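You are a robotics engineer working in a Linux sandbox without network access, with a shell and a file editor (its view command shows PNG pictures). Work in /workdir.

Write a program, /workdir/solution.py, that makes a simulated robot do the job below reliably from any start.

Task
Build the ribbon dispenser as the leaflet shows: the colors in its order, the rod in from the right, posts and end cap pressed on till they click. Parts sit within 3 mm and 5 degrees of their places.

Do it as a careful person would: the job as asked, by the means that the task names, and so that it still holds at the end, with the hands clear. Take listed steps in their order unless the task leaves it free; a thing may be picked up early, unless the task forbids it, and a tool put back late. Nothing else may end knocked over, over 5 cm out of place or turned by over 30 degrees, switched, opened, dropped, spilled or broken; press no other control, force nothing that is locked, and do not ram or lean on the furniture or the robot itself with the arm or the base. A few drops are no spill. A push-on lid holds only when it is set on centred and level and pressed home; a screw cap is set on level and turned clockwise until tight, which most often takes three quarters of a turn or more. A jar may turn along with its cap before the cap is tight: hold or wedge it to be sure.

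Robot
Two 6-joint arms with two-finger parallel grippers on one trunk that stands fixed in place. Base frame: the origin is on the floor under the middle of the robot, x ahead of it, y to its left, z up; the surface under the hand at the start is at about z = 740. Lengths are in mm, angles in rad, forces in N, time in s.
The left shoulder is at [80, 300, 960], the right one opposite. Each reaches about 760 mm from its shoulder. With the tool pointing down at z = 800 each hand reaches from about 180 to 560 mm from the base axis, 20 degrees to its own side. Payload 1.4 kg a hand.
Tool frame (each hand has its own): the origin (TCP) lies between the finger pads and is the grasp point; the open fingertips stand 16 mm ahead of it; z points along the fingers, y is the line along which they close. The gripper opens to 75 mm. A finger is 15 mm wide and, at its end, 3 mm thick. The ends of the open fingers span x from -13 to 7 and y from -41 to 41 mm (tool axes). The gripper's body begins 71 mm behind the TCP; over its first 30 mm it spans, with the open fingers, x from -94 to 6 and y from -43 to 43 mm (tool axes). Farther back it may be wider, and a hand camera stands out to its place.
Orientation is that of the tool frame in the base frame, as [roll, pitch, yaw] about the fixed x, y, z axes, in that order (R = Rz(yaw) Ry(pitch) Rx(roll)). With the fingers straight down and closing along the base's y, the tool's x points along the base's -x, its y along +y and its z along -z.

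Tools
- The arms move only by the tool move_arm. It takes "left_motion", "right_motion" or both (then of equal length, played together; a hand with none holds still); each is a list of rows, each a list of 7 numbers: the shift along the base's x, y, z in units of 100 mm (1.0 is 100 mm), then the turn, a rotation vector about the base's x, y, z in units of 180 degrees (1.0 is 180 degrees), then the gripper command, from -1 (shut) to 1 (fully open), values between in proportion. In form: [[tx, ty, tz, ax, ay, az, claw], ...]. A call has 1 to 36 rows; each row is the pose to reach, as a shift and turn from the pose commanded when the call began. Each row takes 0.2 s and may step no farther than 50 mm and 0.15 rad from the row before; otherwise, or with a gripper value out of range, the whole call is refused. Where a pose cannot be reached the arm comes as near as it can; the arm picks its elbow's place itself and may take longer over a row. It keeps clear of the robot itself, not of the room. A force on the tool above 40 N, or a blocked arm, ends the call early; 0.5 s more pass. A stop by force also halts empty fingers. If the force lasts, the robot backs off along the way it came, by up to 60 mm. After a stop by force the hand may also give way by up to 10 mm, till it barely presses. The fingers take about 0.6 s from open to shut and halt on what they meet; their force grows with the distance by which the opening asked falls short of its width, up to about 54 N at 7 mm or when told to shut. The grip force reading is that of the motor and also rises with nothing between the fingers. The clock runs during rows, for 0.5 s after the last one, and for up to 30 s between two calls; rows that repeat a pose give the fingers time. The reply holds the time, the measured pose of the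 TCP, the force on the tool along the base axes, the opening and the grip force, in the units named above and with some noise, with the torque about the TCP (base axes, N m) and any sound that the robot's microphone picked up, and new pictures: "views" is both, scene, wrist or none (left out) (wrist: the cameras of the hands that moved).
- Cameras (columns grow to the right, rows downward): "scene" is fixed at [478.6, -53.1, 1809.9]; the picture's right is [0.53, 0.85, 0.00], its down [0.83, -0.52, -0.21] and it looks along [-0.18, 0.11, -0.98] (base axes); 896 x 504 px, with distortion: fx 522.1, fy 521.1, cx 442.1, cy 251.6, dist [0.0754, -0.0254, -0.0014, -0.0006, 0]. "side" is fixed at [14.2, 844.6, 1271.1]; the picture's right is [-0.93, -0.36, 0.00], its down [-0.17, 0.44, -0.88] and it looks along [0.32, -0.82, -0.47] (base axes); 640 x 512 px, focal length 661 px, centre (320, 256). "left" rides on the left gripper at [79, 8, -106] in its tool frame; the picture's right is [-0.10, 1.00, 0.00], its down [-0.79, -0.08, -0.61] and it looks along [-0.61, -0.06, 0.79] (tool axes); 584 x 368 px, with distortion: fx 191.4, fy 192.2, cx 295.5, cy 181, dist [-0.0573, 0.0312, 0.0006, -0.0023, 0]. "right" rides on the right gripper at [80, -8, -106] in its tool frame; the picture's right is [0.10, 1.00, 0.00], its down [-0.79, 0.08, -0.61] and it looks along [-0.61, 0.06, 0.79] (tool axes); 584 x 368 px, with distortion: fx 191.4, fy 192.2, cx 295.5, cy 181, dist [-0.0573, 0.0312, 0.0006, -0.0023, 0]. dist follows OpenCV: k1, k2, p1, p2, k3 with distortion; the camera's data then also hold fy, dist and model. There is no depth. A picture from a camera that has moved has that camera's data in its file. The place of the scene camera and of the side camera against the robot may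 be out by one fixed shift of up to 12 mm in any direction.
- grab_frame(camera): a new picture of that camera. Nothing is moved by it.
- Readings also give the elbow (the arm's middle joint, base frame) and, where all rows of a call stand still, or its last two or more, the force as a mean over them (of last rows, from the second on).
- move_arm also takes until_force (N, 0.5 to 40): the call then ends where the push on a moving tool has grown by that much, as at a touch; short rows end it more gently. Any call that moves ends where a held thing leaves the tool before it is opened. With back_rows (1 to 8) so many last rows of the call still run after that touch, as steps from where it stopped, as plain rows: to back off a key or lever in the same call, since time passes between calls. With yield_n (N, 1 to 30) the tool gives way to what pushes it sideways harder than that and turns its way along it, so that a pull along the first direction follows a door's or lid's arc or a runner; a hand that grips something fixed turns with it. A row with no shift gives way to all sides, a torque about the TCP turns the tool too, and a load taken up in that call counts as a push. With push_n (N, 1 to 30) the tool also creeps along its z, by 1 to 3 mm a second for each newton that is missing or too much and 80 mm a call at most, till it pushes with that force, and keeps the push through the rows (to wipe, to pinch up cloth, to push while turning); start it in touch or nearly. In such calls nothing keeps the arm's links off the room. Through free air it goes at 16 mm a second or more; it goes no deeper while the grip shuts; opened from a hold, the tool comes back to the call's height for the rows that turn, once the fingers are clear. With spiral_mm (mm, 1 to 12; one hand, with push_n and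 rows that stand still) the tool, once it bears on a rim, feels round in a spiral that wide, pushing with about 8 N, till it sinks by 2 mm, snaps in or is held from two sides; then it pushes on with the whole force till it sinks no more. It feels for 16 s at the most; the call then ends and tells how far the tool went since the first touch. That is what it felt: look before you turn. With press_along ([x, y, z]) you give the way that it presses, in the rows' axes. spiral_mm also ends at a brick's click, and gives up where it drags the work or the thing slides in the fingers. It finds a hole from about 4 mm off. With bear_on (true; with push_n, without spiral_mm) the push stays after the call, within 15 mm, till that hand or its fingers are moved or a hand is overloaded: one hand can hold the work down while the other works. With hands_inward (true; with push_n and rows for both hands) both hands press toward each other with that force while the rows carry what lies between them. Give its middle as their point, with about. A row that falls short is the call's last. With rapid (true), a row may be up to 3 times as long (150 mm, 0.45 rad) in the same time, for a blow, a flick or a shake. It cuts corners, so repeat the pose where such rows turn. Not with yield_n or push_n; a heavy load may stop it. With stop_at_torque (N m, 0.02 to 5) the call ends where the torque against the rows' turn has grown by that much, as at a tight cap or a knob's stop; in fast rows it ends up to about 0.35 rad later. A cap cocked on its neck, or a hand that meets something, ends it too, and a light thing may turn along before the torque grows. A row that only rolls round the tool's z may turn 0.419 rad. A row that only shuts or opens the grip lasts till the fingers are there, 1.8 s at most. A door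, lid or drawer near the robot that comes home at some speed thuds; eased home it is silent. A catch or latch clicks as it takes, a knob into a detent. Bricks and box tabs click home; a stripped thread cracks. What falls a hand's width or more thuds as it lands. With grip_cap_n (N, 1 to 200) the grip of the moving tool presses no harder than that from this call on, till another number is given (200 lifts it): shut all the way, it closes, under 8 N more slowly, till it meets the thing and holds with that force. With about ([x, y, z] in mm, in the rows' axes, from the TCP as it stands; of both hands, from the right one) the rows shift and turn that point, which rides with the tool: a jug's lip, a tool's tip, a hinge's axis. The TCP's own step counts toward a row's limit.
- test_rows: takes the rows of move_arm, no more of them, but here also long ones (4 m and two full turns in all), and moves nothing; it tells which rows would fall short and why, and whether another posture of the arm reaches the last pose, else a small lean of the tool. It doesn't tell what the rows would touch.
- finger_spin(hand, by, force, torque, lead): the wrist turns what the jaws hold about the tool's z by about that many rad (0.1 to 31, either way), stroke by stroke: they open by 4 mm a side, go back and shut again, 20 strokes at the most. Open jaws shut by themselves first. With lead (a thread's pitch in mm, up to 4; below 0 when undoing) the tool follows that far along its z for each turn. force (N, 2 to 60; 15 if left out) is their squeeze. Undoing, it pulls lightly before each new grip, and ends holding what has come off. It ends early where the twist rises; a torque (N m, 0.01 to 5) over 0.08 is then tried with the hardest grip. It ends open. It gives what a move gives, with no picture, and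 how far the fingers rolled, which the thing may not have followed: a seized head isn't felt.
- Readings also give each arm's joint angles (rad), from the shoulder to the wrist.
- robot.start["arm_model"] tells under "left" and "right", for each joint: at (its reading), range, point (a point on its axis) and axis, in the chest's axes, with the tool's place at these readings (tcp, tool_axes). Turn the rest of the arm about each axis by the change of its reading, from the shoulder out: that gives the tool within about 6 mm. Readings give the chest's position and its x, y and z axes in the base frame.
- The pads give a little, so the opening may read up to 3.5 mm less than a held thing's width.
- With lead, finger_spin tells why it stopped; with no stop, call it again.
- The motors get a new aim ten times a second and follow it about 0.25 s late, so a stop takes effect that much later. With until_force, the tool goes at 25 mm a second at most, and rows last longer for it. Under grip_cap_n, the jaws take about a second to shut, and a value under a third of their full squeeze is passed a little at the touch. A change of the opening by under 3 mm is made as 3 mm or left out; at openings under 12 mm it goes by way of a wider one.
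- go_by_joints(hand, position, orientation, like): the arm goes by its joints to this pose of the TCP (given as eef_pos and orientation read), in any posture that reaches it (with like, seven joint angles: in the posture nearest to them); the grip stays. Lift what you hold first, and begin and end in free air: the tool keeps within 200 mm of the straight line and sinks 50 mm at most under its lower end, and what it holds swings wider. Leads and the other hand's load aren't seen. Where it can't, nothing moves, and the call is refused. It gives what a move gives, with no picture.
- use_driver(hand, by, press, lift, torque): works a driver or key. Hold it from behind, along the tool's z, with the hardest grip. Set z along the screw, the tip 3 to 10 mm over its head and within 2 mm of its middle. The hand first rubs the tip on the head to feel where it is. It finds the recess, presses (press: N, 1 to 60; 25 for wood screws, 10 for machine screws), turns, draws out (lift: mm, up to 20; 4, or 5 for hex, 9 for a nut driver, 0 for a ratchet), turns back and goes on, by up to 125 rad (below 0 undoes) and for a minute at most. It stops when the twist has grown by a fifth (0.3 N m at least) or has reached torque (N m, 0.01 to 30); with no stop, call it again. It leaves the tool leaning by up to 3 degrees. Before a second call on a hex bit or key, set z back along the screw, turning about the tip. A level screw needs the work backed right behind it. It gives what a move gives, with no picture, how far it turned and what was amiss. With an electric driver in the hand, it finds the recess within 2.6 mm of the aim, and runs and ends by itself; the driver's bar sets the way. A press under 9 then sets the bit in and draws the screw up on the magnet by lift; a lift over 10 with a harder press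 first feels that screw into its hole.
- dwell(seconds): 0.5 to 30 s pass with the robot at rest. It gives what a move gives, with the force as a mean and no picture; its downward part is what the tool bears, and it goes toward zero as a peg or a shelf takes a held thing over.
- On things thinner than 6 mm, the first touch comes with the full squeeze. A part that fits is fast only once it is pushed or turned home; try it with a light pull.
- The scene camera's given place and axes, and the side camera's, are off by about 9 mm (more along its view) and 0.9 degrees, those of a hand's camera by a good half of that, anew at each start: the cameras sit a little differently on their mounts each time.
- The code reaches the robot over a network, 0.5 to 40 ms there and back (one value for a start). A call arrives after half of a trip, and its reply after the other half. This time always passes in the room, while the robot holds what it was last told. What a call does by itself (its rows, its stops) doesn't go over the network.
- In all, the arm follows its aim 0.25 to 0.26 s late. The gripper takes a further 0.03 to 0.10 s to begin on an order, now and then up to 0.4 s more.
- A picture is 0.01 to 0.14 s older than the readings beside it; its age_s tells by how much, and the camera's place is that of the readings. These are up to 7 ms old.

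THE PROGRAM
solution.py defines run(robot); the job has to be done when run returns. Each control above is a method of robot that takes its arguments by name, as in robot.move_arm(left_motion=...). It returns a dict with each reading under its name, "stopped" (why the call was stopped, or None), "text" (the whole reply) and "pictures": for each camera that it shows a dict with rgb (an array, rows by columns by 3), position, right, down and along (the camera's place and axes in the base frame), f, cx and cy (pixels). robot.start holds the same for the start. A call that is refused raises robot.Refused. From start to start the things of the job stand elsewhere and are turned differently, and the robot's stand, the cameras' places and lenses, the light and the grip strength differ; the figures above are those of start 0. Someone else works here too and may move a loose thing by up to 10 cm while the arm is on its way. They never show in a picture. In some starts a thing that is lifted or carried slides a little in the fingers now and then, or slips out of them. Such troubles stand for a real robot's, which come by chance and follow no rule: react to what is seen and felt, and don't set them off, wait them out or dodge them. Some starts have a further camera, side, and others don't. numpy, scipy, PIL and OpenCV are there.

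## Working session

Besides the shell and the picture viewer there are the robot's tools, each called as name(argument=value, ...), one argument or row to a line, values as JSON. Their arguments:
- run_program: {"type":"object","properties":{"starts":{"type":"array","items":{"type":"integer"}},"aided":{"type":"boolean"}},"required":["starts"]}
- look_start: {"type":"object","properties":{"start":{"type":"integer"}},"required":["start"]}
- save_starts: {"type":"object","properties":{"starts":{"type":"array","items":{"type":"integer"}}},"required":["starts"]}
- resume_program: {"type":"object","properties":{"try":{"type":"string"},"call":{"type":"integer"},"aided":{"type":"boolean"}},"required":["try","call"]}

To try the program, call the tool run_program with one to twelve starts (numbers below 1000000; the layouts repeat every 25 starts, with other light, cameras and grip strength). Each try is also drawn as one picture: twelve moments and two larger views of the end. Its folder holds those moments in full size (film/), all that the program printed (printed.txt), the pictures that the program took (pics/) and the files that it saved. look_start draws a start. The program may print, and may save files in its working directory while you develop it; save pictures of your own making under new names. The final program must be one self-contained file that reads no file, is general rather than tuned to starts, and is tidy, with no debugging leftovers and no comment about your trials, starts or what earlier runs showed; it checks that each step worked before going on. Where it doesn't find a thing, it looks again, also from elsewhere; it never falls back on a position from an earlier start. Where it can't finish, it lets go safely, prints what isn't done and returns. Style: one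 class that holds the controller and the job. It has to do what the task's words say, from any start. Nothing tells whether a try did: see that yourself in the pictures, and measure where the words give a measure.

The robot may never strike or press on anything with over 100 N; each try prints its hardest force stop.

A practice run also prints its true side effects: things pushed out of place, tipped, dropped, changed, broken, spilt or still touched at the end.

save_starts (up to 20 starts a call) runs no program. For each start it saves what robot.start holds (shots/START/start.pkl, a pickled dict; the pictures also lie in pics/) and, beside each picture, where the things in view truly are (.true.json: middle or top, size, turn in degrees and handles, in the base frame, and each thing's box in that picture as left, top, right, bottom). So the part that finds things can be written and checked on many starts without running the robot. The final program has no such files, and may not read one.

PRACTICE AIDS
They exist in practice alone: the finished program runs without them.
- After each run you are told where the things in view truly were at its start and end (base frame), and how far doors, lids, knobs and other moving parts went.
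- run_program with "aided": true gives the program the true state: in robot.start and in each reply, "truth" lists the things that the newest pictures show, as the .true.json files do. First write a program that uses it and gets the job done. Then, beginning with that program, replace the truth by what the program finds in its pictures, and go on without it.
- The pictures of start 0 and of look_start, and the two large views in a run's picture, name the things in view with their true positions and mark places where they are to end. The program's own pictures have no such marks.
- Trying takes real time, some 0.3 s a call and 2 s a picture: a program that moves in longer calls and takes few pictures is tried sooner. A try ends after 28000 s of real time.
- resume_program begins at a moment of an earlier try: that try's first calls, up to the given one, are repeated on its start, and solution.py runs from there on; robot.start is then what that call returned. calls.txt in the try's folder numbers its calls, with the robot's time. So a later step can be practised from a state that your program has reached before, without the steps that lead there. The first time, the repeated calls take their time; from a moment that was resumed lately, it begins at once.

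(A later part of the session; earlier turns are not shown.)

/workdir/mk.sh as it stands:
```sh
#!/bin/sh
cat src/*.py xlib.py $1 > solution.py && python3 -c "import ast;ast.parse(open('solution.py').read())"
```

View /workdir/tmp/a.png

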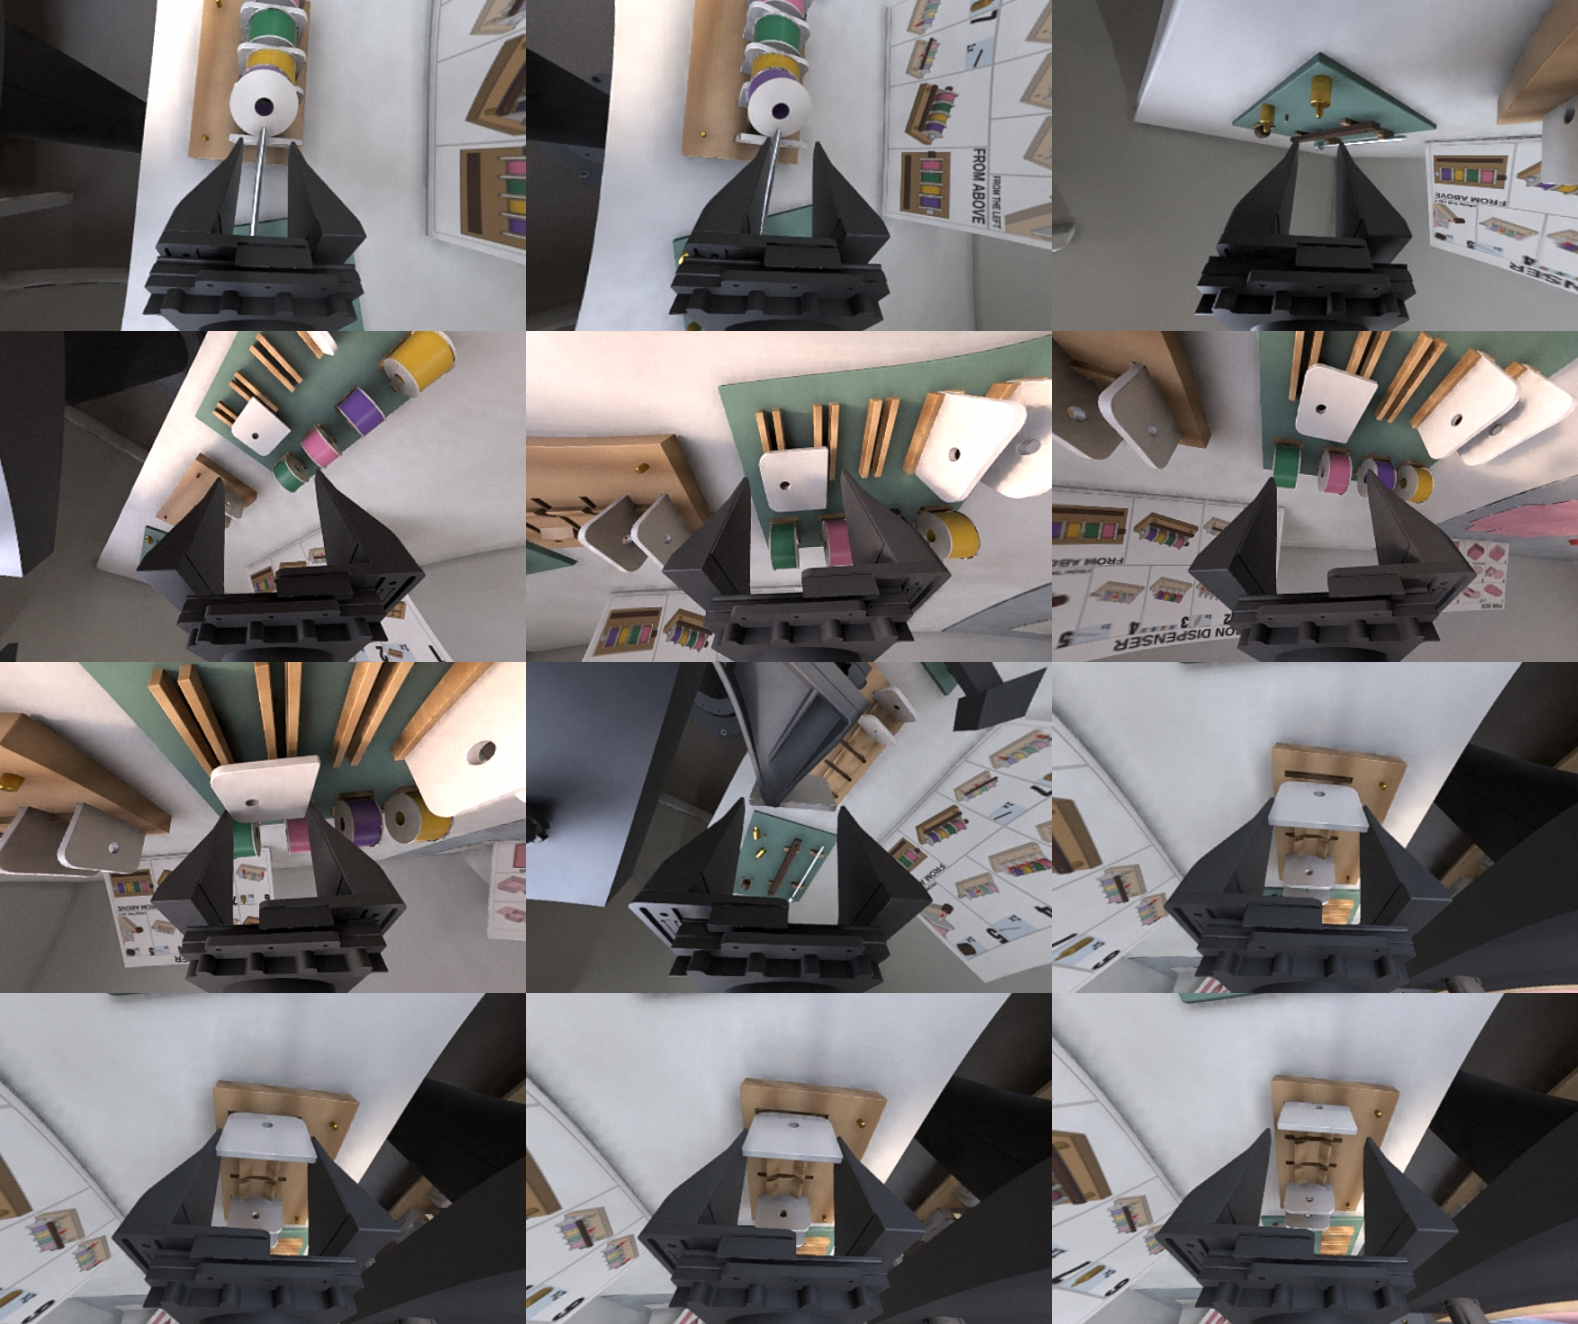

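```bash
cd /workdir && ./mk.sh && cat src/c_view.py src/c_wfind.py
```

```text
# ---------------------------------------------------------------- pictures

class Picture:
    """One picture with its lens, its camera and the hands that may show in it. `pose` is the camera's frame as the robot gave it."""

    def __init__(self, data, camera=None, hands=()):
        self.rgb, self.camera, self.hands = np.asarray(data["rgb"], np.float32), camera, list(hands)
        self.focal = np.array([data["f"], data.get("fy", data["f"])], float)
        self.centre = np.array([data["cx"], data["cy"]], float) - 0.5
        self.lens = np.array(data.get("dist", np.zeros(5)), float)
        self.size, self.tint = np.array(self.rgb.shape[1::-1]), None
        self.pose = frame(data["position"], squared(np.array([data["right"], data["down"], data["along"]]).T))
        corners = self.rays(np.array([(0, 0), (1, 0), (0, 1), (1, 1)]) * self.size)
        self.field = (corners[:, :2] / corners[:, 2:]).max(0), (corners[:, :2] / corners[:, 2:]).min(0)

    def freeze(self):
        """Keep the camera and the hands where they are now, so that the picture stays of use when the arms move on."""
        self.camera, *self.hands = (Body(body.name, body.solids, body.pose) for body in [self.camera] + self.hands)
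        return self

    def bend(self, xy):
        k1, k2, p1, p2, k3 = self.lens
        x, y = xy[..., 0], xy[..., 1]
        r = x * x + y * y
        g = 1 + r * (k1 + r * (k2 + r * k3))
        return np.stack([x * g + 2 * p1 * x * y + p2 * (r + 2 * x * x), y * g + p1 * (r + 2 * y * y) + 2 * p2 * x * y], -1)

    def pixels(self, Q):
        """Pixels of points in the camera's frame; those out of its field are held near its rim."""
        xy = Q[..., :2] / np.maximum(Q[..., 2:], 1e-3)
        return self.bend(np.clip(xy, 1.25 * self.field[1], 1.25 * self.field[0])) * self.focal + self.centre

    def rays(self, uv):
        """Unit rays through pixels, in the camera's frame."""
        aim = (np.asarray(uv, float) - self.centre) / self.focal
        xy = aim.copy()
        for _ in range(12):
            xy += 0.7 * (aim - self.bend(xy))
        return unit(np.concatenate([xy, np.ones_like(xy[..., :1])], -1))

    def project(self, points):
        """Pixels of points in the room."""
        return self.pixels(apply(inv(self.camera.pose), points))

    def trace(self, uv, bodies):
        """What shows at some pixels: their rays in the room's axes, and all that `cast` tells."""
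        rays = self.rays(uv) @ self.camera.pose[:3, :3].T
        return rays, *cast(bodies, self.camera.place, rays)

    def extent(self, part):
        """A measure of how large a part shows."""
        points = apply(part.pose, part.points)
        return np.sum(self.inside(self.project(points)) / np.linalg.norm(points - self.camera.place, axis=1))

    def inside(self, uv, margin=2):
        return np.all((uv >= margin) & (uv <= self.size - 1 - margin), -1)

    def read(self, uv, image=None):
        """Colours at an array (n, m, 2) of pixels."""
        return cv2.remap(self.rgb if image is None else image, uv.astype(np.float32), None, cv2.INTER_LINEAR,
                         borderMode=cv2.BORDER_REPLICATE)


class Body:
    """A thing, a hand or a camera. `local` is its frame in that of its parent; `glare` is by how much reflections shift its edges."""

    def __init__(self, name, solids=(), local=None, parent=None):
        self.name, self.solids, self.parent = name, list(solids), parent
        self.local = np.eye(4) if local is None else local
        self.state, self.lost, self.glare, self.plate = None, False, 0.0, False

    @property
    def pose(self):
        return self.local if self.parent is None else self.parent.pose @ self.local

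    @property
    def place(self):
        return self.pose[:3, 3]

    def line(self):
        """The body and those that it rides on."""
        return [self] + ([] if self.parent is None else self.parent.line())

    def contains(self, point):
        point = apply(inv(self.pose), point)
        return any(np.all(solid.normals @ point < solid.offsets) for solid in self.solids)

    def twists(self):
        """How each of the body's own unknowns moves it, as columns of twists about the origin."""
        return adjoint(self.pose)

    def correct(self, d):
        self.local = self.local @ nudge(d)


def cast(bodies, eye, rays):
    """What rays from one point meet first: distance, index of the body, material and the face's upward part."""
    with np.errstate(divide="ignore"):
        depth = np.where(rays[:, 2] < 0, (TABLE - eye[2]) / rays[:, 2], np.inf)
    owner = np.full(len(rays), -1)
    material = np.where(np.isfinite(depth), MATERIAL["table"], MATERIAL["unknown"])
    upward = np.ones(len(rays))
    for index, body in enumerate(bodies):
        M = body.pose
        start, local = M[:3, :3].T @ (eye - M[:3, 3]), rays @ M[:3, :3]
        for solid in body.solids:
            to = solid.middle - start
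            spare = to @ to - solid.radius ** 2
            near = np.flatnonzero(local @ to > np.sqrt(spare)) if spare > 0 else np.arange(len(rays))
            room = solid.offsets - solid.normals @ start
            front = np.flatnonzero(room < 0)
            if not len(near) or not len(front):
                continue
            slope = local[near] @ solid.normals.T
            enter = room[front] / np.minimum(slope[:, front], -1e-9)
            face, t = enter.argmax(1), enter.max(1)
            hit = (t < depth[near]) & np.all(slope * t[:, None] <= room + 1e-4, 1)
            where = near[hit]
            depth[where], owner[where], material[where] = t[hit], index, solid.material
            upward[where] = solid.normals[front[face[hit]]] @ M[2, :3]
    return depth, owner, material, upward


def expected_tint(material, upward):
    """Mean and spread of the colour of faces; those that look sideways get less light."""
    tint, spread = TINT[material].copy(), TINT_SPREAD[material].copy()
    aside = np.clip(1 - upward, 0, 1.2)
    tint[:, 0] -= 0.5 * aside ** 1.3
    spread = np.hypot(spread, aside[:, None] * (0.2, 0.03, 0.04))
    return tint, spread


class Edges:
    """Points on the edges of bodies as a camera should see them, with the change of colour across each.

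    Where the colours on the two sides are much alike, the edge is `vague`: any step in brightness will do.
    """

    def __init__(self, picture, bodies, scene, spacing=3.0):
        self.picture = picture
        to_eye = inv(picture.camera.pose)
        found = [self.outline(k, solid, to_eye @ body.pose, spacing)
                 for k, body in enumerate(bodies) for solid in body.solids if solid.trust > 0]
        self.body, self.trust, self.girth, self.point, self.pixel, self.normal, far = (np.concatenate(part) for part in zip(*found))
        across = np.concatenate([self.pixel + s * self.normal for s in (0, -1.3, 1.3)])
        depth, owner, material, upward = (a.reshape(3, -1) for a in picture.trace(across, scene)[1:])
        (tint_a, spread_a), (tint_b, spread_b) = (expected_tint(material[s], upward[s]) for s in (1, 2))
        step, variance = tint_b - tint_a, spread_a ** 2 + spread_b ** 2 + 0.015 ** 2
        contrast = np.sqrt(np.sum(step ** 2 / variance, 1))
        own, streak = np.array([scene.index(b) for b in bodies])[self.body], self.girth > 0
        self.girth *= picture.focal[0] / far
        self.vague, self.outward = (contrast < 2.5) | streak, ((owner[1] == own).astype(float) - (owner[2] == own)) * ~streak
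        self.filter = np.where(self.vague[:, None], (2.0, 3.3, 1.4), (step / variance) @ TO_TINT / np.maximum(contrast, 1)[:, None] ** 2)
        self.trust *= np.where(streak, 1, np.clip(contrast / 4, 0.3, 1))
        clear = np.all((owner[1:] == own) | (depth[1:] > far - 3 - 0.03 * far), 0) & np.any(owner[1:] == own, 0) & (depth[0] > far - 0.6)
        marked = np.all(material[1:] != MATERIAL["unknown"], 0) & ((contrast > 1.3) | (material[1] != material[2]))
        self.keep(np.where(streak, owner[0] == own, clear & marked))

    def outline(self, k, solid, M, spacing):
        """Evenly spaced points on the outline and the creases of one solid, or on its core; its frame in the camera is M."""
        front = solid.normals @ inv(M)[:3, 3] > solid.offsets
        a, b = front[solid.face_a], front[solid.face_b]
        ends = solid.core if solid.girth else solid.ends[(a != b) | (a & b & solid.sharp)]
        cuts = np.ceil(np.linalg.norm(ends[:, 1] - ends[:, 0], axis=1) / 8).astype(int)
        edge = np.repeat(np.arange(len(ends)), cuts)
        step = (ends[edge, 1] - ends[edge, 0]) / cuts[edge, None]
        begin = ends[edge, 0] + step * (np.arange(len(edge)) - (np.cumsum(cuts) - cuts)[edge])[:, None]
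        near, far = (self.picture.pixels(apply(M, P)) for P in (begin, begin + step))
        length = np.linalg.norm(far - near, axis=1) * (self.picture.inside(near) | self.picture.inside(far))
        total = np.cumsum(length)
        marks = np.arange(spacing / 2, total[-1] if len(total) else 0, spacing)
        at = np.searchsorted(total, marks)
        point = begin[at] + step[at] * (1 - (total[at] - marks) / length[at])[:, None]
        seen = apply(M, point)
        pixel = self.picture.pixels(seen)
        along = unit(self.picture.pixels(apply(M, point + 0.02 * step[at])) - pixel)
        good = self.picture.inside(pixel, 4) & (seen[:, 2] > 15)
        n = good.sum()
        return (np.full(n, k), np.full(n, float(solid.trust)), np.full(n, solid.girth), point[good], pixel[good],
                along[good] @ np.array([[0, 1.0], [-1, 0]]), np.linalg.norm(seen[good], axis=1))

    def keep(self, which):
        for name, value in list(vars(self).items()):
            if isinstance(value, np.ndarray):
                setattr(self, name, value[which])

    def search(self, reach, count=4):
        """The best steps of the right colour, or streaks, within `reach` pixels of each point: their offsets and worth."""
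        end = np.ceil(reach + self.girth.max()) + 2
        s = np.arange(-end, end + 0.1, 0.5)
        line = self.pixel[:, None] + s[None, :, None] * self.normal[:, None]
        along = self.normal[:, None, ::-1] * (1, -1)
        colour = sum(self.picture.read(line + t * along) for t in (-1, 0, 1)) / 3 + 6
        s, mean = s[3:-3], (colour[:, 6:] + colour[:, :-6]) / 2
        wide = np.einsum("nsc,nc->ns", np.log(colour[:, 6:] / colour[:, :-6]), self.filter)
        slopes = np.array([np.einsum("nsc,nc->ns", (colour[:, 4 + i:len(s) + 4 + i] - colour[:, 2 + i:len(s) + 2 + i]) / mean, self.filter)
                           for i in (-1, 0, 1)])
        sign = np.where(self.vague[:, None], np.sign(slopes[1]), 1)
        response, strength = slopes * sign, np.minimum(wide * sign, 2.5 * slopes[1] * sign)
        if (streak := self.girth > 0).any():
            window = np.maximum(1 - ((s[:, None] - s) / (self.girth[streak, None, None] + 1.5)) ** 2, 0)
            rise, fall = (np.einsum("nij,nj->ni", window, np.maximum(k * slopes[1, streak] - 0.1, 0)) for k in (1, -1))
            strength[streak] = 0.5 * rise * fall / (rise + fall + 1e-6)
            response[:, streak] = [np.roll(strength[streak], k, 1) for k in (1, 0, -1)]
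        before, here, after = response
        peak = (here > before) & (here >= after) & self.picture.inside(line[:, 3:-3], 1)
        strength = np.where(peak, np.clip(strength, 0, 1), 0)
        fine = 0.25 * (before - after) / np.minimum(before - 2 * here + after, -1e-9)
        order = np.argsort(-strength * np.exp(-0.5 * (s / (2 * reach)) ** 2), 1)[:, :count]
        self.offset = np.take_along_axis(s + np.clip(fine, -0.25, 0.25), order, 1)
        self.worth = np.clip((np.take_along_axis(strength, order, 1) - 0.1 - 0.1 * self.vague[:, None]) / 0.45, 0, 1)

    def match(self, moved, width):
        """For points moved along their normals: the offset of the step that suits each best, and how well (0 to 1)."""
        suit = self.worth * np.exp(-0.5 * ((self.offset - moved[:, None]) / width) ** 2)
        best = suit.argmax(1)[:, None]
        return np.take_along_axis(self.offset, best, 1)[:, 0], np.take_along_axis(suit, best, 1)[:, 0]


# ---------------------------------------------------------------- finding things by their colour

def tints(picture, scene):
    """A picture's log colours against those of the table in it."""
    if picture.tint is not None:
        return picture.tint
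    logs = np.log(cv2.GaussianBlur(picture.rgb, (0, 0), 0.7) + 6) @ TO_TINT.T.astype(np.float32)
    uv = grid(*(np.arange(4, n - 4, 9) for n in picture.size)).astype(int)
    rays, depth, owner, _, _ = picture.trace(uv, scene)
    x, y, _ = (picture.camera.place + rays * np.minimum(depth, 1e4)[:, None]).T
    bare = (owner < 0) & (x > 250) & (x < 800) & (np.abs(y) < 560)
    sample = logs[uv[:, 1], uv[:, 0]][bare if bare.sum() > 20 else slice(None)][:1500]
    kin = np.exp(-0.5 * np.sum(((sample[:, None] - sample) / (0.25, 0.035, 0.035)) ** 2, 2))
    kin = kin[np.argmax(kin.sum(1) * np.exp(sample[:, 0]))]
    picture.tint = logs - kin @ sample / kin.sum()
    return picture.tint


def unlikeness(tint, material, upward=0.7):
    """The squared distance of colours from that of a material, in spreads that allow for shade and cast."""
    mean, spread = expected_tint(np.atleast_1d(material), np.atleast_1d(upward))
    return np.sum(((tint - mean) / np.hypot(spread, (0.3, 0.035, 0.04))) ** 2, -1)


def colour_gain(picture, part, others):
    """How much better a part accounts for the colours within its outline than what lies behind it, in squares of 3 pixels."""
    uv = picture.project(apply(part.pose, part.points))
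    pitch = max(np.sqrt(np.prod(np.ptp(uv, axis=0)) / 1200), 1.0)
    uv = grid(*(np.arange(low, high + 1, pitch) for low, high in zip(uv.min(0), uv.max(0))))
    uv = uv[picture.inside(uv)]
    if not len(uv):
        return 0.0
    tint = picture.read(uv[None], tints(picture, others))[0]
    _, far, _, *behind = picture.trace(uv, others)
    _, near, owner, *own = picture.trace(uv, [part])
    gain = np.minimum(unlikeness(tint, *behind), 10) - np.minimum(unlikeness(tint, *own), 10)
    return (gain - np.clip(gain, -1.3, 1.3))[(owner == 0) & (near < far)].sum() / 9 * (pitch / 3) ** 2


def coloured(picture, material, scene):
    """The pixels of a material's colour that the scene does not account for."""
    tint = tints(picture, scene)
    misfit = unlikeness(tint, material)
    v, u = np.nonzero(misfit < 7)
    *_, behind, upward = picture.trace(np.c_[u, v], scene)
    mask = np.zeros(misfit.shape, np.uint8)
    mask[v, u] = (misfit[v, u] < unlikeness(tint[v, u], behind, upward) - 2) & (behind != MATERIAL["hand"])
    return cv2.morphologyEx(mask, cv2.MORPH_OPEN, np.ones((2, 2)))


def outlined(picture, scene):
    """The pixels on edges where the scene has a plain face."""
    light = cv2.GaussianBlur(tints(picture, scene)[..., 0], (0, 0), 0.7)
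    slope = np.stack(np.gradient(light)[::-1], -1)
    v, u = np.nonzero(np.linalg.norm([slope, slope - cv2.GaussianBlur(slope, (0, 0), 4)], axis=-1).min(0) > 0.018)
    sides = [np.array(picture.trace(np.c_[u, v] + s * unit(slope[v, u]), scene)[2:]) for s in (-4, 0, 4)]
    mask = np.zeros(light.shape, np.uint8)
    mask[v, u] = np.all(np.ptp(sides, axis=0) < 0.1, 0) & (sides[1][1] < MATERIAL["hand"]) & (sides[1][2] > 0.9)
    return cv2.morphologyEx(mask, cv2.MORPH_OPEN, np.ones((2, 2)))


def patches(picture, material, scene):
    """Patches in which a thing of some material may lie, whole and cut down to what is over level ground.

    Gives each one's rays and the height under it.
    """
    masks = [(coloured(picture, material, scene), 3)]
    if material in (MATERIAL["white"], MATERIAL["steel"]):
        masks.append((outlined(picture, scene), 7))
    for mask, bridge in masks:
        v, u = np.nonzero(mask)
        rays, depth, *_ = picture.trace(np.c_[u, v], scene)
        x, y, z = (picture.camera.place + rays * np.minimum(depth, 1e4)[:, None]).T
        whole = np.full(len(z), np.inf)
        for top in (np.inf, TABLE + BOARD_TOP + 1):
            mask[v, u] = (x > 150) & (x < 950) & (np.abs(y) < 780) & (z < top)
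            count, labels = cv2.connectedComponents(cv2.dilate(mask, np.ones((bridge, bridge))))
            label = (labels * mask)[v, u]
            sizes = np.bincount(label, minlength=count)
            for k in 1 + np.flatnonzero(sizes[1:] > 9):
                if sizes[k] < 0.85 * whole[label == k].max():
                    yield rays[label == k], np.percentile(z[label == k], 30)
            whole = sizes[label]


def hull(spots):
    return cv2.convexHull(spots.astype(np.float32))


def guesses(picture, part, scene):
    """Frames in which a part would fill the patches of its colour, the likeliest first."""
    outline = np.concatenate([s.points for s in part.solids if s.material == part.solids[0].material])
    start, found = picture.camera.place, []
    for rays, floor in patches(picture, part.solids[0].material, scene):
        for stance in part.stances + (part.leans if part.stray else []):
            level = floor + np.mean(apply(stance, outline)[:, 2])
            spots = (start + rays * (level - start[2]) / rays[:, 2:])[:, :2]
            patch = hull(spots)
            middle, _, angle = cv2.minAreaRect(patch)
            for yaw in angle * DEG + part.bearings(stance):
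                M = flat((*middle, floor), yaw)
                sight = apply(M @ stance, outline) - start
                shape = (start + sight * (level - start[2]) / sight[:, 2:])[:, :2]
                size = np.ptp(shape @ M[:2, :2], axis=0)
                low, high = np.percentile(spots @ M[:2, :2], (0.3, 99.7), 0) - np.percentile(shape @ M[:2, :2], (0, 100), 0)
                if np.all((high - low > -0.65 * size) & (high - low < 1.2 * size + 10)):
                    for d in grid(*[(a, b) if abs(b - a) > 10 + 0.05 * s else ((a + b) / 2,) for a, b, s in zip(low, high, size)]):
                        guess = hull(shape + M[:2, :2] @ d)
                        both = cv2.intersectConvexConvex(guess, patch)[0]
                        found.append((both / (cv2.contourArea(guess) + cv2.contourArea(patch) - both), M @ frame((*d, 0)) @ stance))
    return [M for _, M in sorted(found, key=lambda guess: -guess[0])]


def ribbon_order(picture, scene, places):
    """The ribbon colour at each of four sets of points, or None where the picture leaves a doubt."""
    uv = picture.project(places)
    tint = picture.read(uv, tints(picture, scene))[..., 1:]
    hues = TINT[[MATERIAL[colour] for colour in RIBBONS], 1:]
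    strength = np.minimum(np.linalg.norm(tint, axis=-1) / 0.3, 1) * picture.inside(uv)
    votes = np.mean(strength[..., None] * np.exp(8 * (unit(tint) @ unit(hues).T - 1)), 1)
    ranked = sorted((votes[range(4), order].sum(), order) for order in itertools.permutations(range(4)))
    return [RIBBONS[k] for k in ranked[-1][1]] if ranked[-1][0] - ranked[-2][0] > 0.25 else None


def print_match(picture, dark, trials, points, ink):
    """How well the ink at some points of the leaflet goes with a picture's dark marks, for rows of x, y and turn."""
    spots = np.exp(1j * trials[:, 2:]) * (points[:, :2] @ (1, 1j)) + trials[:, :2] @ [[1], [1j]]
    uv = picture.project(np.stack(np.broadcast_arrays(spots.real, spots.imag, TABLE + points[:, 2]), -1))
    seen = picture.inside(uv)
    count = seen.sum(1, keepdims=True) + 1
    a, b = (seen * (w - np.sum(w * seen, 1, keepdims=True) / count) for w in (ink, picture.read(uv, dark)))
    return np.sum(a * b, 1) / np.sqrt((np.sum(a * a, 1) + 0.5) * (np.sum(b * b, 1) + 0.5)) * seen.mean(1) ** 0.2


def find_leaflet(picture):
    """The frame in which the leaflet's print matches a picture best, and how well (0 to 1)."""
    best, score = np.array([650.0, 30.0, -np.pi / 2]), 0.0
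    scale = picture.focal[0] / np.linalg.norm(picture.camera.place - (*best[:2], TABLE))
    light = np.log(picture.rgb.min(2) + 20)
    dark = np.minimum(cv2.morphologyEx(light, cv2.MORPH_BLACKHAT, np.ones((int(75 * scale) | 1,) * 2)), 0.8)
    dark = np.maximum(dark - cv2.morphologyEx(dark, cv2.MORPH_OPEN, np.ones((int(25 * scale) | 1,) * 2)) / 2, 0)
    for pitch, steps in ((16.0, (15, 22, 6)), (10.0, (3, 3, 3)), (6.0, (3, 3, 3))):
        u, v = grid(spaced(-200, 200, pitch * 1.3), spaced(15, 290, pitch * 1.3)).T
        ink = sum(shade * np.clip(0.5 + np.minimum(u - a, b - u) / pitch, 0, 1) * np.clip(0.5 + np.minimum(v - c, d - v) / pitch, 0, 1)
                  for a, b, c, d, shade in SHEET_PRINT)
        step = np.array([pitch, pitch, pitch / 160]) * (pitch / 16)
        trials = best + grid(*(np.arange(-n, n + 1) for n in steps)) * step
        blurred = cv2.GaussianBlur(dark, (0, 0), 0.4 * pitch * scale)
        match = np.concatenate([print_match(picture, blurred, some, on_sheet(u, v), ink) for some in np.array_split(trials, 2 * steps[0] + 1)])
        best, score = trials[match.argmax()], match.max()
    return flat((*best[:2], TABLE), best[2]), score
```

run_program(
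  starts=[84],
)

```text
start 84: the program ran to its end; ended at 702 s after 411 calls; force stops 0; side effects: none; picture: runs/045_start84/film.png
truly, at the start (base frame, mm): dispenser base middle [494.0, 25.0, 758.0], turned 146.0 degrees; white divider middle [326.0, 392.0, 779.0], turned -87.0 degrees; white divider middle [328.0, 346.0, 779.0], turned -87.0 degrees; white divider middle [331.0, 300.0, 779.0], turned -87.0 degrees; white divider middle [334.0, 254.0, 779.0], turned -87.0 degrees; white divider middle [336.0, 208.0, 779.0], turned -87.0 degrees; pink ribbon spool middle [449.0, 274.0, 776.0], turned 3.0 degrees; green ribbon spool middle [452.0, 210.0, 776.0], turned 3.0 degrees; yellow ribbon spool middle [441.0, 402.0, 776.0], turned 3.0 degrees; purple ribbon spool middle [445.0, 338.0, 776.0], turned 3.0 degrees; spool rod middle [518.0, -291.0, 764.0], turned -168.0 degrees; dark guide bar middle [454.0, -303.0, 760.0], turned -78.0 degrees; rod end cap middle [395.0, -391.0, 759.0], turned 12.0 degrees; brass guide post middle [341.0, -237.0, 756.0], turned 115.0 degrees; brass guide post middle [378.0, -288.0, 756.0], turned -86.0 degrees; rod board middle [449.0, -304.0, 752.0], turned -78.0 degrees
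truly, at the end (base frame, mm): dispenser base middle [383.0, 13.0, 758.0], turned -91.0 degrees; white divider middle [401.0, -72.0, 785.0], turned -91.0 degrees; white divider middle [402.0, -30.0, 785.0], turned -91.0 degrees; white divider middle [402.0, 12.0, 785.0], turned -91.0 degrees; white divider middle [403.0, 55.0, 785.0], turned -91.0 degrees; white divider middle [404.0, 95.0, 785.0], turned -91.0 degrees; pink ribbon spool middle [404.0, 74.0, 794.0], turned -1.0 degrees; green ribbon spool middle [402.0, 34.0, 794.0], turned -1.0 degrees; yellow ribbon spool middle [401.0, -8.0, 794.0], turned -1.0 degrees; purple ribbon spool middle [402.0, -50.0, 794.0], turned -1.0 degrees; spool rod middle [402.0, 12.0, 794.0], turned 179.0 degrees; dark guide bar middle [335.0, 13.0, 791.0], turned 89.0 degrees; rod end cap middle [404.0, 113.0, 794.0], turned 179.0 degrees; brass guide post middle [333.0, -70.0, 781.0], turned 111.0 degrees; brass guide post middle [336.0, 98.0, 781.0], turned 113.0 degrees; rod board middle [449.0, -304.0, 752.0], turned -78.0 degrees
The dispenser is built.
```

```bash
cd /workdir && cat src/d_belief.py && sed -n 1,76p src/b_shapes.py && grep " fit " runs/045_start84/log.txt | head -6; ls runs/045_start84/state*|head
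```

```text
# ---------------------------------------------------------------- where things are

FEW_EDGES = 5


class Arm(Body):
    """A hand. Its frame follows from the motors' readings and the arm's faults, which the pictures tell.

    The faults: six joint offsets, six joint sags per N m, the mount's shift and turn, and a rest in the tool's axes.
    """

    USUAL = np.r_[np.array([0, 5, -1, 8, 0, 0, 0, 0.7, 0.4, 8.7, 15, 0]) / 1000, 0, 0, 0, 0, -0.0142, 0, np.zeros(6)]
    REST = sigma(0.42, 0.09)
    SPREAD = np.r_[np.array([6, 9, 9, 48, 22, 28, 0.01, 0.5, 0.8, 3, 3, 0.01]) / 1000, sigma(1.3, (0.15, 0.25, 0.03)), REST]
    BACKLASH = np.array([2.1, 0.3, 0.1, 0.5, 0.5, 0.6]) / 1000

    def __init__(self, name, side):
        super().__init__(name, palm_shape())
        self.side, self.shoulder = side, frame((60.0, 300.0 * side, 960.0))
        self.fingers = [Body("finger", finger_shape(s), parent=self) for s in (-1, 1)]
        self.camera = Body(name, parent=self)
        self.faults, self.slack = self.USUAL.copy(), np.zeros(6)
        self.q = joints(side, frame((430.0, 320.0 * side, 850.0), TOOL_DOWN))
        middle, points, axes = chain(side, self.q)
        self.levers = np.cross(axes, middle[:3, 3] - points).T
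        self.faults[12:15] = middle[:3, 3] - self.tool(self.q)[:3, 3]
        self.local = self.tool(self.q)
        self.usual, self.spread = self.faults.copy(), self.prior()
        self.width, self.opening, self.views = 75.0, 75.0, 0
        self.held, self.seat, self.grasp, self.mishaps = None, None, 0.0, 0
        self.command, self.heading, self.astray = self.q, np.zeros(6), False
        self.aim, self.load = self.q, np.zeros(6)
        self.droop, self.friction = np.zeros(6), np.array([3, 10, 5, 3, 4, 5]) / 1000

    def prior(self):
        """The faults' covariance: together they leave the TCP nearly right in the middle of the work space."""
        tie = np.eye(24)
        tie[12:15] -= (adjoint(frame(-self.place)) @ self.twists())[:3]
        tie[12:15, 12:15], tie[12:15, 18:] = np.eye(3), 0
        return tie @ np.diag(self.SPREAD ** 2) @ tie.T

    def oddness(self):
        """How unlikely the faults are that the arm is thought to have; about 20 is to be expected."""
        return (self.faults - self.usual) @ np.linalg.solve(self.spread, self.faults - self.usual)

    def bend(self, q):
        """By how much the joints truly differ from the readings q."""
        return self.faults[:6] + self.faults[6:12] * gravity_torques(self.side, q) - self.BACKLASH * self.slack

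    def mount(self):
        return self.shoulder @ nudge(self.faults[12:18]) @ inv(self.shoulder)

    def shortfall(self, q):
        """The readings make up for the joints' offsets by a shift that fades as the arm stretches. Gives what is lost of it."""
        shift, fold = -self.levers @ self.faults[:6], q[..., 2] - ELBOW_STRAIGHT
        swing, lean = q[..., 0], q[..., 1] + fold / 2
        outward = np.sin(lean) * (np.cos(swing) * shift[0] + np.sin(swing) * shift[1]) + np.cos(lean) * shift[2]
        return 1.25 * np.clip(1 - 22 * fold / (np.abs(outward) + 1e-6), 0, 1)[..., None] * shift

    def tool(self, q):
        return shifted(self.mount() @ chain(self.side, q + self.bend(q))[0] @ nudge(self.faults[18:]), -self.shortfall(q))

    def unsagged(self, frames, rounds):
        """The joint readings for one tool frame or an array of them, apart from the joints' sag."""
        frames, lost = inv(self.mount()) @ frames @ inv(nudge(self.faults[18:])), 0
        for _ in range(rounds):
            q = joints(self.side, shifted(frames, lost)) - self.faults[:6]
            lost = self.shortfall(q)
            if not lost.any():
                break
        return q

    def readings_for(self, M):
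        """The joint readings at which the tool truly is at M, or as near to it as the limits allow."""
        q = self.unsagged(M, 7)
        return np.clip(q + self.faults[:6] - self.bend(q), JOINT_LOW + (0, 0, 0.4, 0, 0, 0), JOINT_HIGH)

    def room(self, frames):
        """For an array of tool frames: the angle left to the nearest limit. Below 0 a frame is out of reach."""
        q = self.unsagged(frames, 3)
        return np.minimum(np.minimum(q - JOINT_LOW, JOINT_HIGH - q).min(-1), (q[..., 2] - ELBOW_STRAIGHT - 0.35) / 2)

    def twists(self):
        _, points, axes = chain(self.side, self.q + self.bend(self.q))
        turns = adjoint(self.mount()) @ np.vstack([np.cross(points, axes).T, axes.T])
        return np.hstack([turns, turns * gravity_torques(self.side, self.q), adjoint(self.shoulder), adjoint(self.local)])

    def correct(self, d):
        self.faults += d
        self.local = self.tool(self.q)

    def yielding(self, q, wrench):
        """By how much the command has to lead the joints q for the TCP to give a force (N) and a torque (N m)."""
        M, points, axes = chain(self.side, q)
        torques = np.cross(axes, M[:3, 3] - points) @ wrench[:3] / 1000 + axes @ wrench[3:]
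        return torques * (1 / JOINT_STIFFNESS + self.faults[6:12])

    def balls(self, q):
        """The arm at readings q as balls: rows of x, y, z and radius."""
        M, points, axes = chain(self.side, q)
        links = np.concatenate([np.linspace(a, b, 5) for a, b in zip(points[1:4], points[2:5])] + [[points[4] + 55 * axes[4]]])
        return np.r_[np.c_[links, np.full(len(links), 48.0)], np.c_[apply(M, HAND_BALLS[:, :3]), HAND_BALLS[:, 3]]]

    def set_width(self, width):
        self.width = width
        for finger, s in zip(self.fingers, (-1, 1)):
            finger.local = frame((0, s * width / 2, 0))


class Belief:
    """An extended Kalman filter over the frames of bodies, fed by the edges that pictures show."""

    def __init__(self):
        self.cov, self.bodies = np.zeros((0, 0)), []
        self.random = np.random.default_rng(0)

    def add(self, body, cov):
        n = len(self.cov)
        body.state = slice(n, n + len(cov))
        self.cov = np.pad(self.cov, (0, len(cov)))
        self.cov[n:, n:] = cov
        self.bodies.append(body)

    def put(self, body, pose, parent=None):
        """Forget where the body was: it is now just at `pose`, and rides on `parent`."""
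        if body.state is None:
            self.add(body, np.zeros((6, 6)))
        body.parent, body.local = parent, pose if parent is None else inv(parent.pose) @ pose
        self.cov[body.state], self.cov[:, body.state] = 0, 0

    def forget(self, arm):
        """Start afresh on an arm's faults and its camera's mount."""
        arm.correct(arm.usual - arm.faults)
        self.cov[arm.state], self.cov[:, arm.state] = 0, 0
        self.cov[arm.state, arm.state], arm.views = arm.spread, 0
        self.loosen(arm.camera, sigma((4.5, 4.5, 8), 0.4))

    def loosen(self, body, spread):
        """Add to the doubt about a body's frame: six standard deviations, or a matrix whose columns are such motions."""
        spread = np.diag(spread) if spread.ndim == 1 else spread
        self.cov[body.state, body.state][-6:, -6:] += spread @ spread.T

    def copy(self):
        return self.cov.copy(), [(b, b.parent, b.local, b.faults.copy() if isinstance(b, Arm) else None) for b in self.bodies]

    def restore(self, copy):
        self.cov = copy[0].copy()
        for body, body.parent, body.local, faults in copy[1]:
            if faults is not None:
                body.faults = faults.copy()

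    def moved(self, arm, q):
        """An arm has new readings; the part of its error that no fault explains is partly a new one."""
        keep = np.exp(-np.abs(q - arm.q).sum() / 0.6)
        rest = slice(arm.state.stop - 6, arm.state.stop)
        self.cov[rest] *= keep
        self.cov[:, rest] *= keep
        self.loosen(arm, arm.REST * np.sqrt(1 - keep ** 2) * (1 + np.linalg.norm(arm.shortfall(q)) / 3))
        arm.faults[18:] *= keep
        arm.slack = np.clip(arm.slack + (q - arm.q) / 0.003, -1, 1)
        arm.q = q
        arm.local = arm.tool(q)

    def motion(self, body, against):
        """How the unknowns move a body against another, in the body's axes."""
        T = np.zeros((6, len(self.cov)))
        for sign, end in ((1, body), (-1, against)):
            for link in end.line():
                if link.state is not None:
                    T[:, link.state] += sign * link.twists()
        return adjoint(inv(body.pose)) @ T

    def doubt(self, body, against):
        H = self.motion(body, against)
        return np.sqrt(np.diag(H @ self.cov @ H.T))

    def fuse(self, body, camera, local):
        """Take in that a body's frame in a camera's is `local`, unless that is too unlikely. Gives whether it was taken in."""
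        before, total = self.copy(), np.zeros(len(self.cov))
        for _ in range(3):
            H = self.motion(body, camera)
            miss, S = gap(body.pose, camera.pose @ local) + H @ total, H @ self.cov @ H.T + np.diag(sigma(1.5, 0.4) ** 2)
            gain = self.cov @ H.T @ np.linalg.inv(S)
            total += self.correct(gain @ miss - total)
        if likely := miss @ np.linalg.solve(S, miss) < 25:
            self.cov -= gain @ S @ gain.T
        else:
            self.restore(before)
        return likely

    def correct(self, step):
        for body in self.bodies:
            body.correct(step[body.state])
        return step

    def see(self, picture, bodies, scene, least=0.5, limit=30.0):
        """Fit bodies to a picture, within `limit` pixels. Gives the share of their edges that was found, and how many show.

        A fit with a share below `least` is taken back.
        """
        before, total = None, np.zeros(len(self.cov))
        for _ in range(5):
            edges = Edges(picture, bodies, scene)
            if edges.trust.sum() < FEW_EDGES:
                share = 0.0
                break
            before = before or self.copy()
            J, H, noise = self.linearise(edges, bodies)
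            S, mean = H @ self.cov @ H.T + noise, -H @ total
            reach = min(2 + 2.5 * np.sqrt(np.percentile(np.sum(J @ S * J, 1), 80)), limit)
            edges.search(reach)
            z, info, pull, share = self.best_fit(edges, J, S, mean, reach)
            gain = self.cov @ H.T @ np.linalg.inv(np.eye(len(S)) + info @ S)
            total += self.correct(gain @ (pull - info @ mean) - total)
            shift = np.sqrt(np.mean((J @ z) ** 2))
            if shift < 0.7 and reach < 8:
                break
            limit = min(3 + shift / 3, 7.0, limit)
        if share >= least:
            self.cov -= gain @ info @ (H @ self.cov)
            self.cov = (self.cov + self.cov.T) / 2
        elif before:
            self.restore(before)
        return share, edges.trust.sum()

    def confirm(self, picture, part, scene, slack, least=0.5):
        """As `see`, for a part that may have shifted by `slack` since it was last seen; that takes a share above `least`."""
        before = self.copy()
        near = self.see(picture, [part], scene)
        if near[0] > 0.8 or near[1] < FEW_EDGES:
            return near
        after = self.copy()
        self.restore(before)
        self.loosen(part, slack)
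        far = self.see(picture, [part], scene)
        if far[0] > max(0.4 + 0.6 * near[0], least):
            return far
        self.restore(after)
        return near

    def linearise(self, edges, bodies):
        """Per body seven numbers: its motion against the camera, and how much fatter than its shape it looks.

        J takes them to the edge points' moves, H takes the unknowns to them, and `noise` is what this view adds.
        The rims of a plate that is seen edge-on tell nothing of its motion in its own plane.
        """
        camera, J, H, noise = edges.picture.camera, np.zeros((len(edges.point), 7 * len(bodies))), [], []
        for k, body in enumerate(bodies):
            own, M = edges.body == k, inv(camera.pose) @ body.pose
            point, normal = edges.point[own], edges.normal[own]
            seen = apply(M, point)
            slope = np.stack([np.sum((edges.picture.pixels(seen + 0.01 * M[:3, i]) - edges.pixel[own]) * normal, 1) / 0.01
                              for i in range(3)], 1)
            if body.plate:
                slope[np.abs(unit(slope)[:, 0]) > 0.97, 1:] = 0
            J[own, 7 * k:7 * k + 7] = np.c_[slope, np.cross(point, slope), edges.outward[own]]
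            H += [self.motion(body, camera), np.zeros((1, len(self.cov)))]
            blur, size = 0.08 + 0.15 * np.linalg.norm(M[:3, 3]) / edges.picture.focal[0] + body.glare, max(s.radius for s in body.solids)
            depth = np.r_[inv(M)[:3, 3] * body.glare / size, np.zeros(4)]
            noise.append(np.diag([blur] * 3 + [blur / size] * 3 + [0.25]) ** 2 + np.outer(depth, depth))
        return J, np.vstack(H), block_diag(*noise)

    def best_fit(self, edges, J, S, mean, reach):
        """The likeliest motion z of the bodies, with the information that the edges give and the share of them found."""
        firm, weight = np.linalg.inv(S), edges.trust
        begins, first = [np.zeros(len(S))], reach / 2
        if reach > 7:
            first = max(reach / 5, 1.5)
            draws = self.random.standard_normal((400, len(S))) @ np.linalg.cholesky(S).T
            few = self.random.permutation(len(J))[:120]
            miss = (edges.offset[few] - (draws @ J[few].T)[..., None]) / first
            merit = (edges.worth[few] * np.exp(-0.5 * miss ** 2)).max(2) @ weight[few]
            begins += list(draws[np.argsort(-merit)[:8]])
        fits = []
        for z in begins:
            for width in np.geomspace(first, 0.8, 7):
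                offset, suit = edges.match(J @ z, width)
                firmness = weight * suit / (0.75 * width) ** 2
                info, pull = J.T @ (J * firmness[:, None]), J.T @ (firmness * offset)
                z = np.linalg.solve(info + firm, pull + firm @ mean)
            found = edges.match(J @ z, 1.0)[1] @ weight
            fits.append((found - 0.25 * (z - mean) @ firm @ (z - mean), z, info, pull, found / weight.sum()))
        return max(fits, key=lambda fit: fit[0])[1:]


# ---------------------------------------------------------------- the look of things

# Per material: log brightness, log red/green and log blue/green against the table, and their spreads.
MATERIALS = {
    "table": (0.00, 0.00, 0.00, 0.15, 0.015),
    "felt": (-0.50, -0.20, -0.05, 0.15, 0.025),
    "wood": (-0.24, 0.19, -0.25, 0.15, 0.035),
    "holder": (-0.62, 0.16, -0.23, 0.30, 0.06),
    "slot": (-1.37, 0.27, -0.34, 0.30, 0.10),
    "white": (0.13, -0.01, 0.03, 0.13, 0.025),
    "card": (0.00, 0.01, -0.03, 0.15, 0.035),
    "pink": (-0.42, 0.49, 0.24, 0.18, 0.05),
    "green": (-0.41, -0.55, -0.24, 0.18, 0.08),
    "yellow": (-0.13, 0.18, -0.88, 0.15, 0.10),
    "purple": (-0.78, 0.27, 0.61, 0.18, 0.06),
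    "walnut": (-1.05, 0.21, -0.14, 0.22, 0.06),
    "varnish": (-0.80, 0.24, -0.15, 0.25, 0.03),
    "brass": (-0.47, 0.13, -0.68, 0.35, 0.22),
    "steel": (-0.45, -0.04, 0.04, 0.25, 0.04),
    "bore": (-1.30, 0.05, -0.05, 0.55, 0.20),
    "hand": (-0.95, -0.01, 0.03, 0.25, 0.05),
    "unknown": (0.00, 0.00, 0.00, 99.0, 99.0),
}
MATERIAL = {name: i for i, name in enumerate(MATERIALS)}
TINT = np.array([m[:3] for m in MATERIALS.values()])
TINT_SPREAD = np.array([(m[3], m[4], m[4]) for m in MATERIALS.values()])
TO_TINT = np.array([[0, 1, 0], [1, -1, 0], [0, -1, 1]], float)


class Solid:
    """A convex piece of a thing; `trust` weighs its edges in a fit. A slim piece that mirrors the room has a `core` line and a `girth`."""

    def __init__(self, points, material, trust=1.0):
        self.core, self.girth = None, 0.0
        points = np.asarray(points, float)
        hull = ConvexHull(points)
        _, first, face = np.unique(np.round(hull.equations, 4) + 0.0, axis=0, return_index=True, return_inverse=True)
        face = face.ravel()
        self.normals, self.offsets = hull.equations[first, :3], -hull.equations[first, 3]
        edges = [(s[(k + 1) % 3], s[(k + 2) % 3], face[i], face[j])
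                 for i, s in enumerate(hull.simplices) for k, j in enumerate(hull.neighbors[i])
                 if i < j and face[i] != face[j]]
        a, b, self.face_a, self.face_b = np.array(edges).T
        self.ends = np.stack([points[a], points[b]], 1)
        self.sharp = np.sum(self.normals[self.face_a] * self.normals[self.face_b], 1) < 0.8
        self.points = points[hull.vertices]
        self.middle = (points.min(0) + points.max(0)) / 2
        self.radius = np.linalg.norm(points - self.middle, axis=1).max()
        self.material, self.trust = MATERIAL[material], trust


def box(x, y, z, material, trust=1.0):
    return Solid(list(itertools.product(x, y, z)), material, trust)


def about(middle, size):
    return middle - size / 2, middle + size / 2


def lathe(profile, material, at=(0, 0, 0), axis=2, trust=1.0, sides=24):
    """A turned piece from (place along the axis, radius) pairs."""
    a = (np.arange(sides) + 0.5) * 2 * np.pi / sides
    grow = 2 / (1 + np.cos(np.pi / sides))
    rings = np.concatenate([np.c_[grow * r * np.cos(a), grow * r * np.sin(a), np.full(sides, z)] for z, r in profile])
    return Solid(np.roll(rings, axis + 1, 1) + at, material, trust)


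def prism(x, outline, material, trust=1.0):
    return Solid([(u, y, z) for u in x for y, z in outline], material, trust)


# The base: x runs to the dispenser's right, y to its back, z up from the table.
BASE_HALF, BASE_TOP = (108.0, 68.0), 26.0
SLOT_X, SLOT_Y, SLOT_FLOOR = 42.0 * np.arange(-2, 3), 20.0, 14.0
42 71s fit divider
57 92s fit divider
71 112s fit divider
86 134s fit divider
105 166s fit divider
123 187s fit divider
runs/045_start84/state0000.pkl
runs/045_start84/state0001.pkl
runs/045_start84/state0002.pkl
runs/045_start84/state0012.pkl
runs/045_start84/state0042.pkl
runs/045_start84/state0057.pkl
runs/045_start84/state0071.pkl
runs/045_start84/state0086.pkl
runs/045_start84/state0123.pkl
runs/045_start84/state0163.pkl
```

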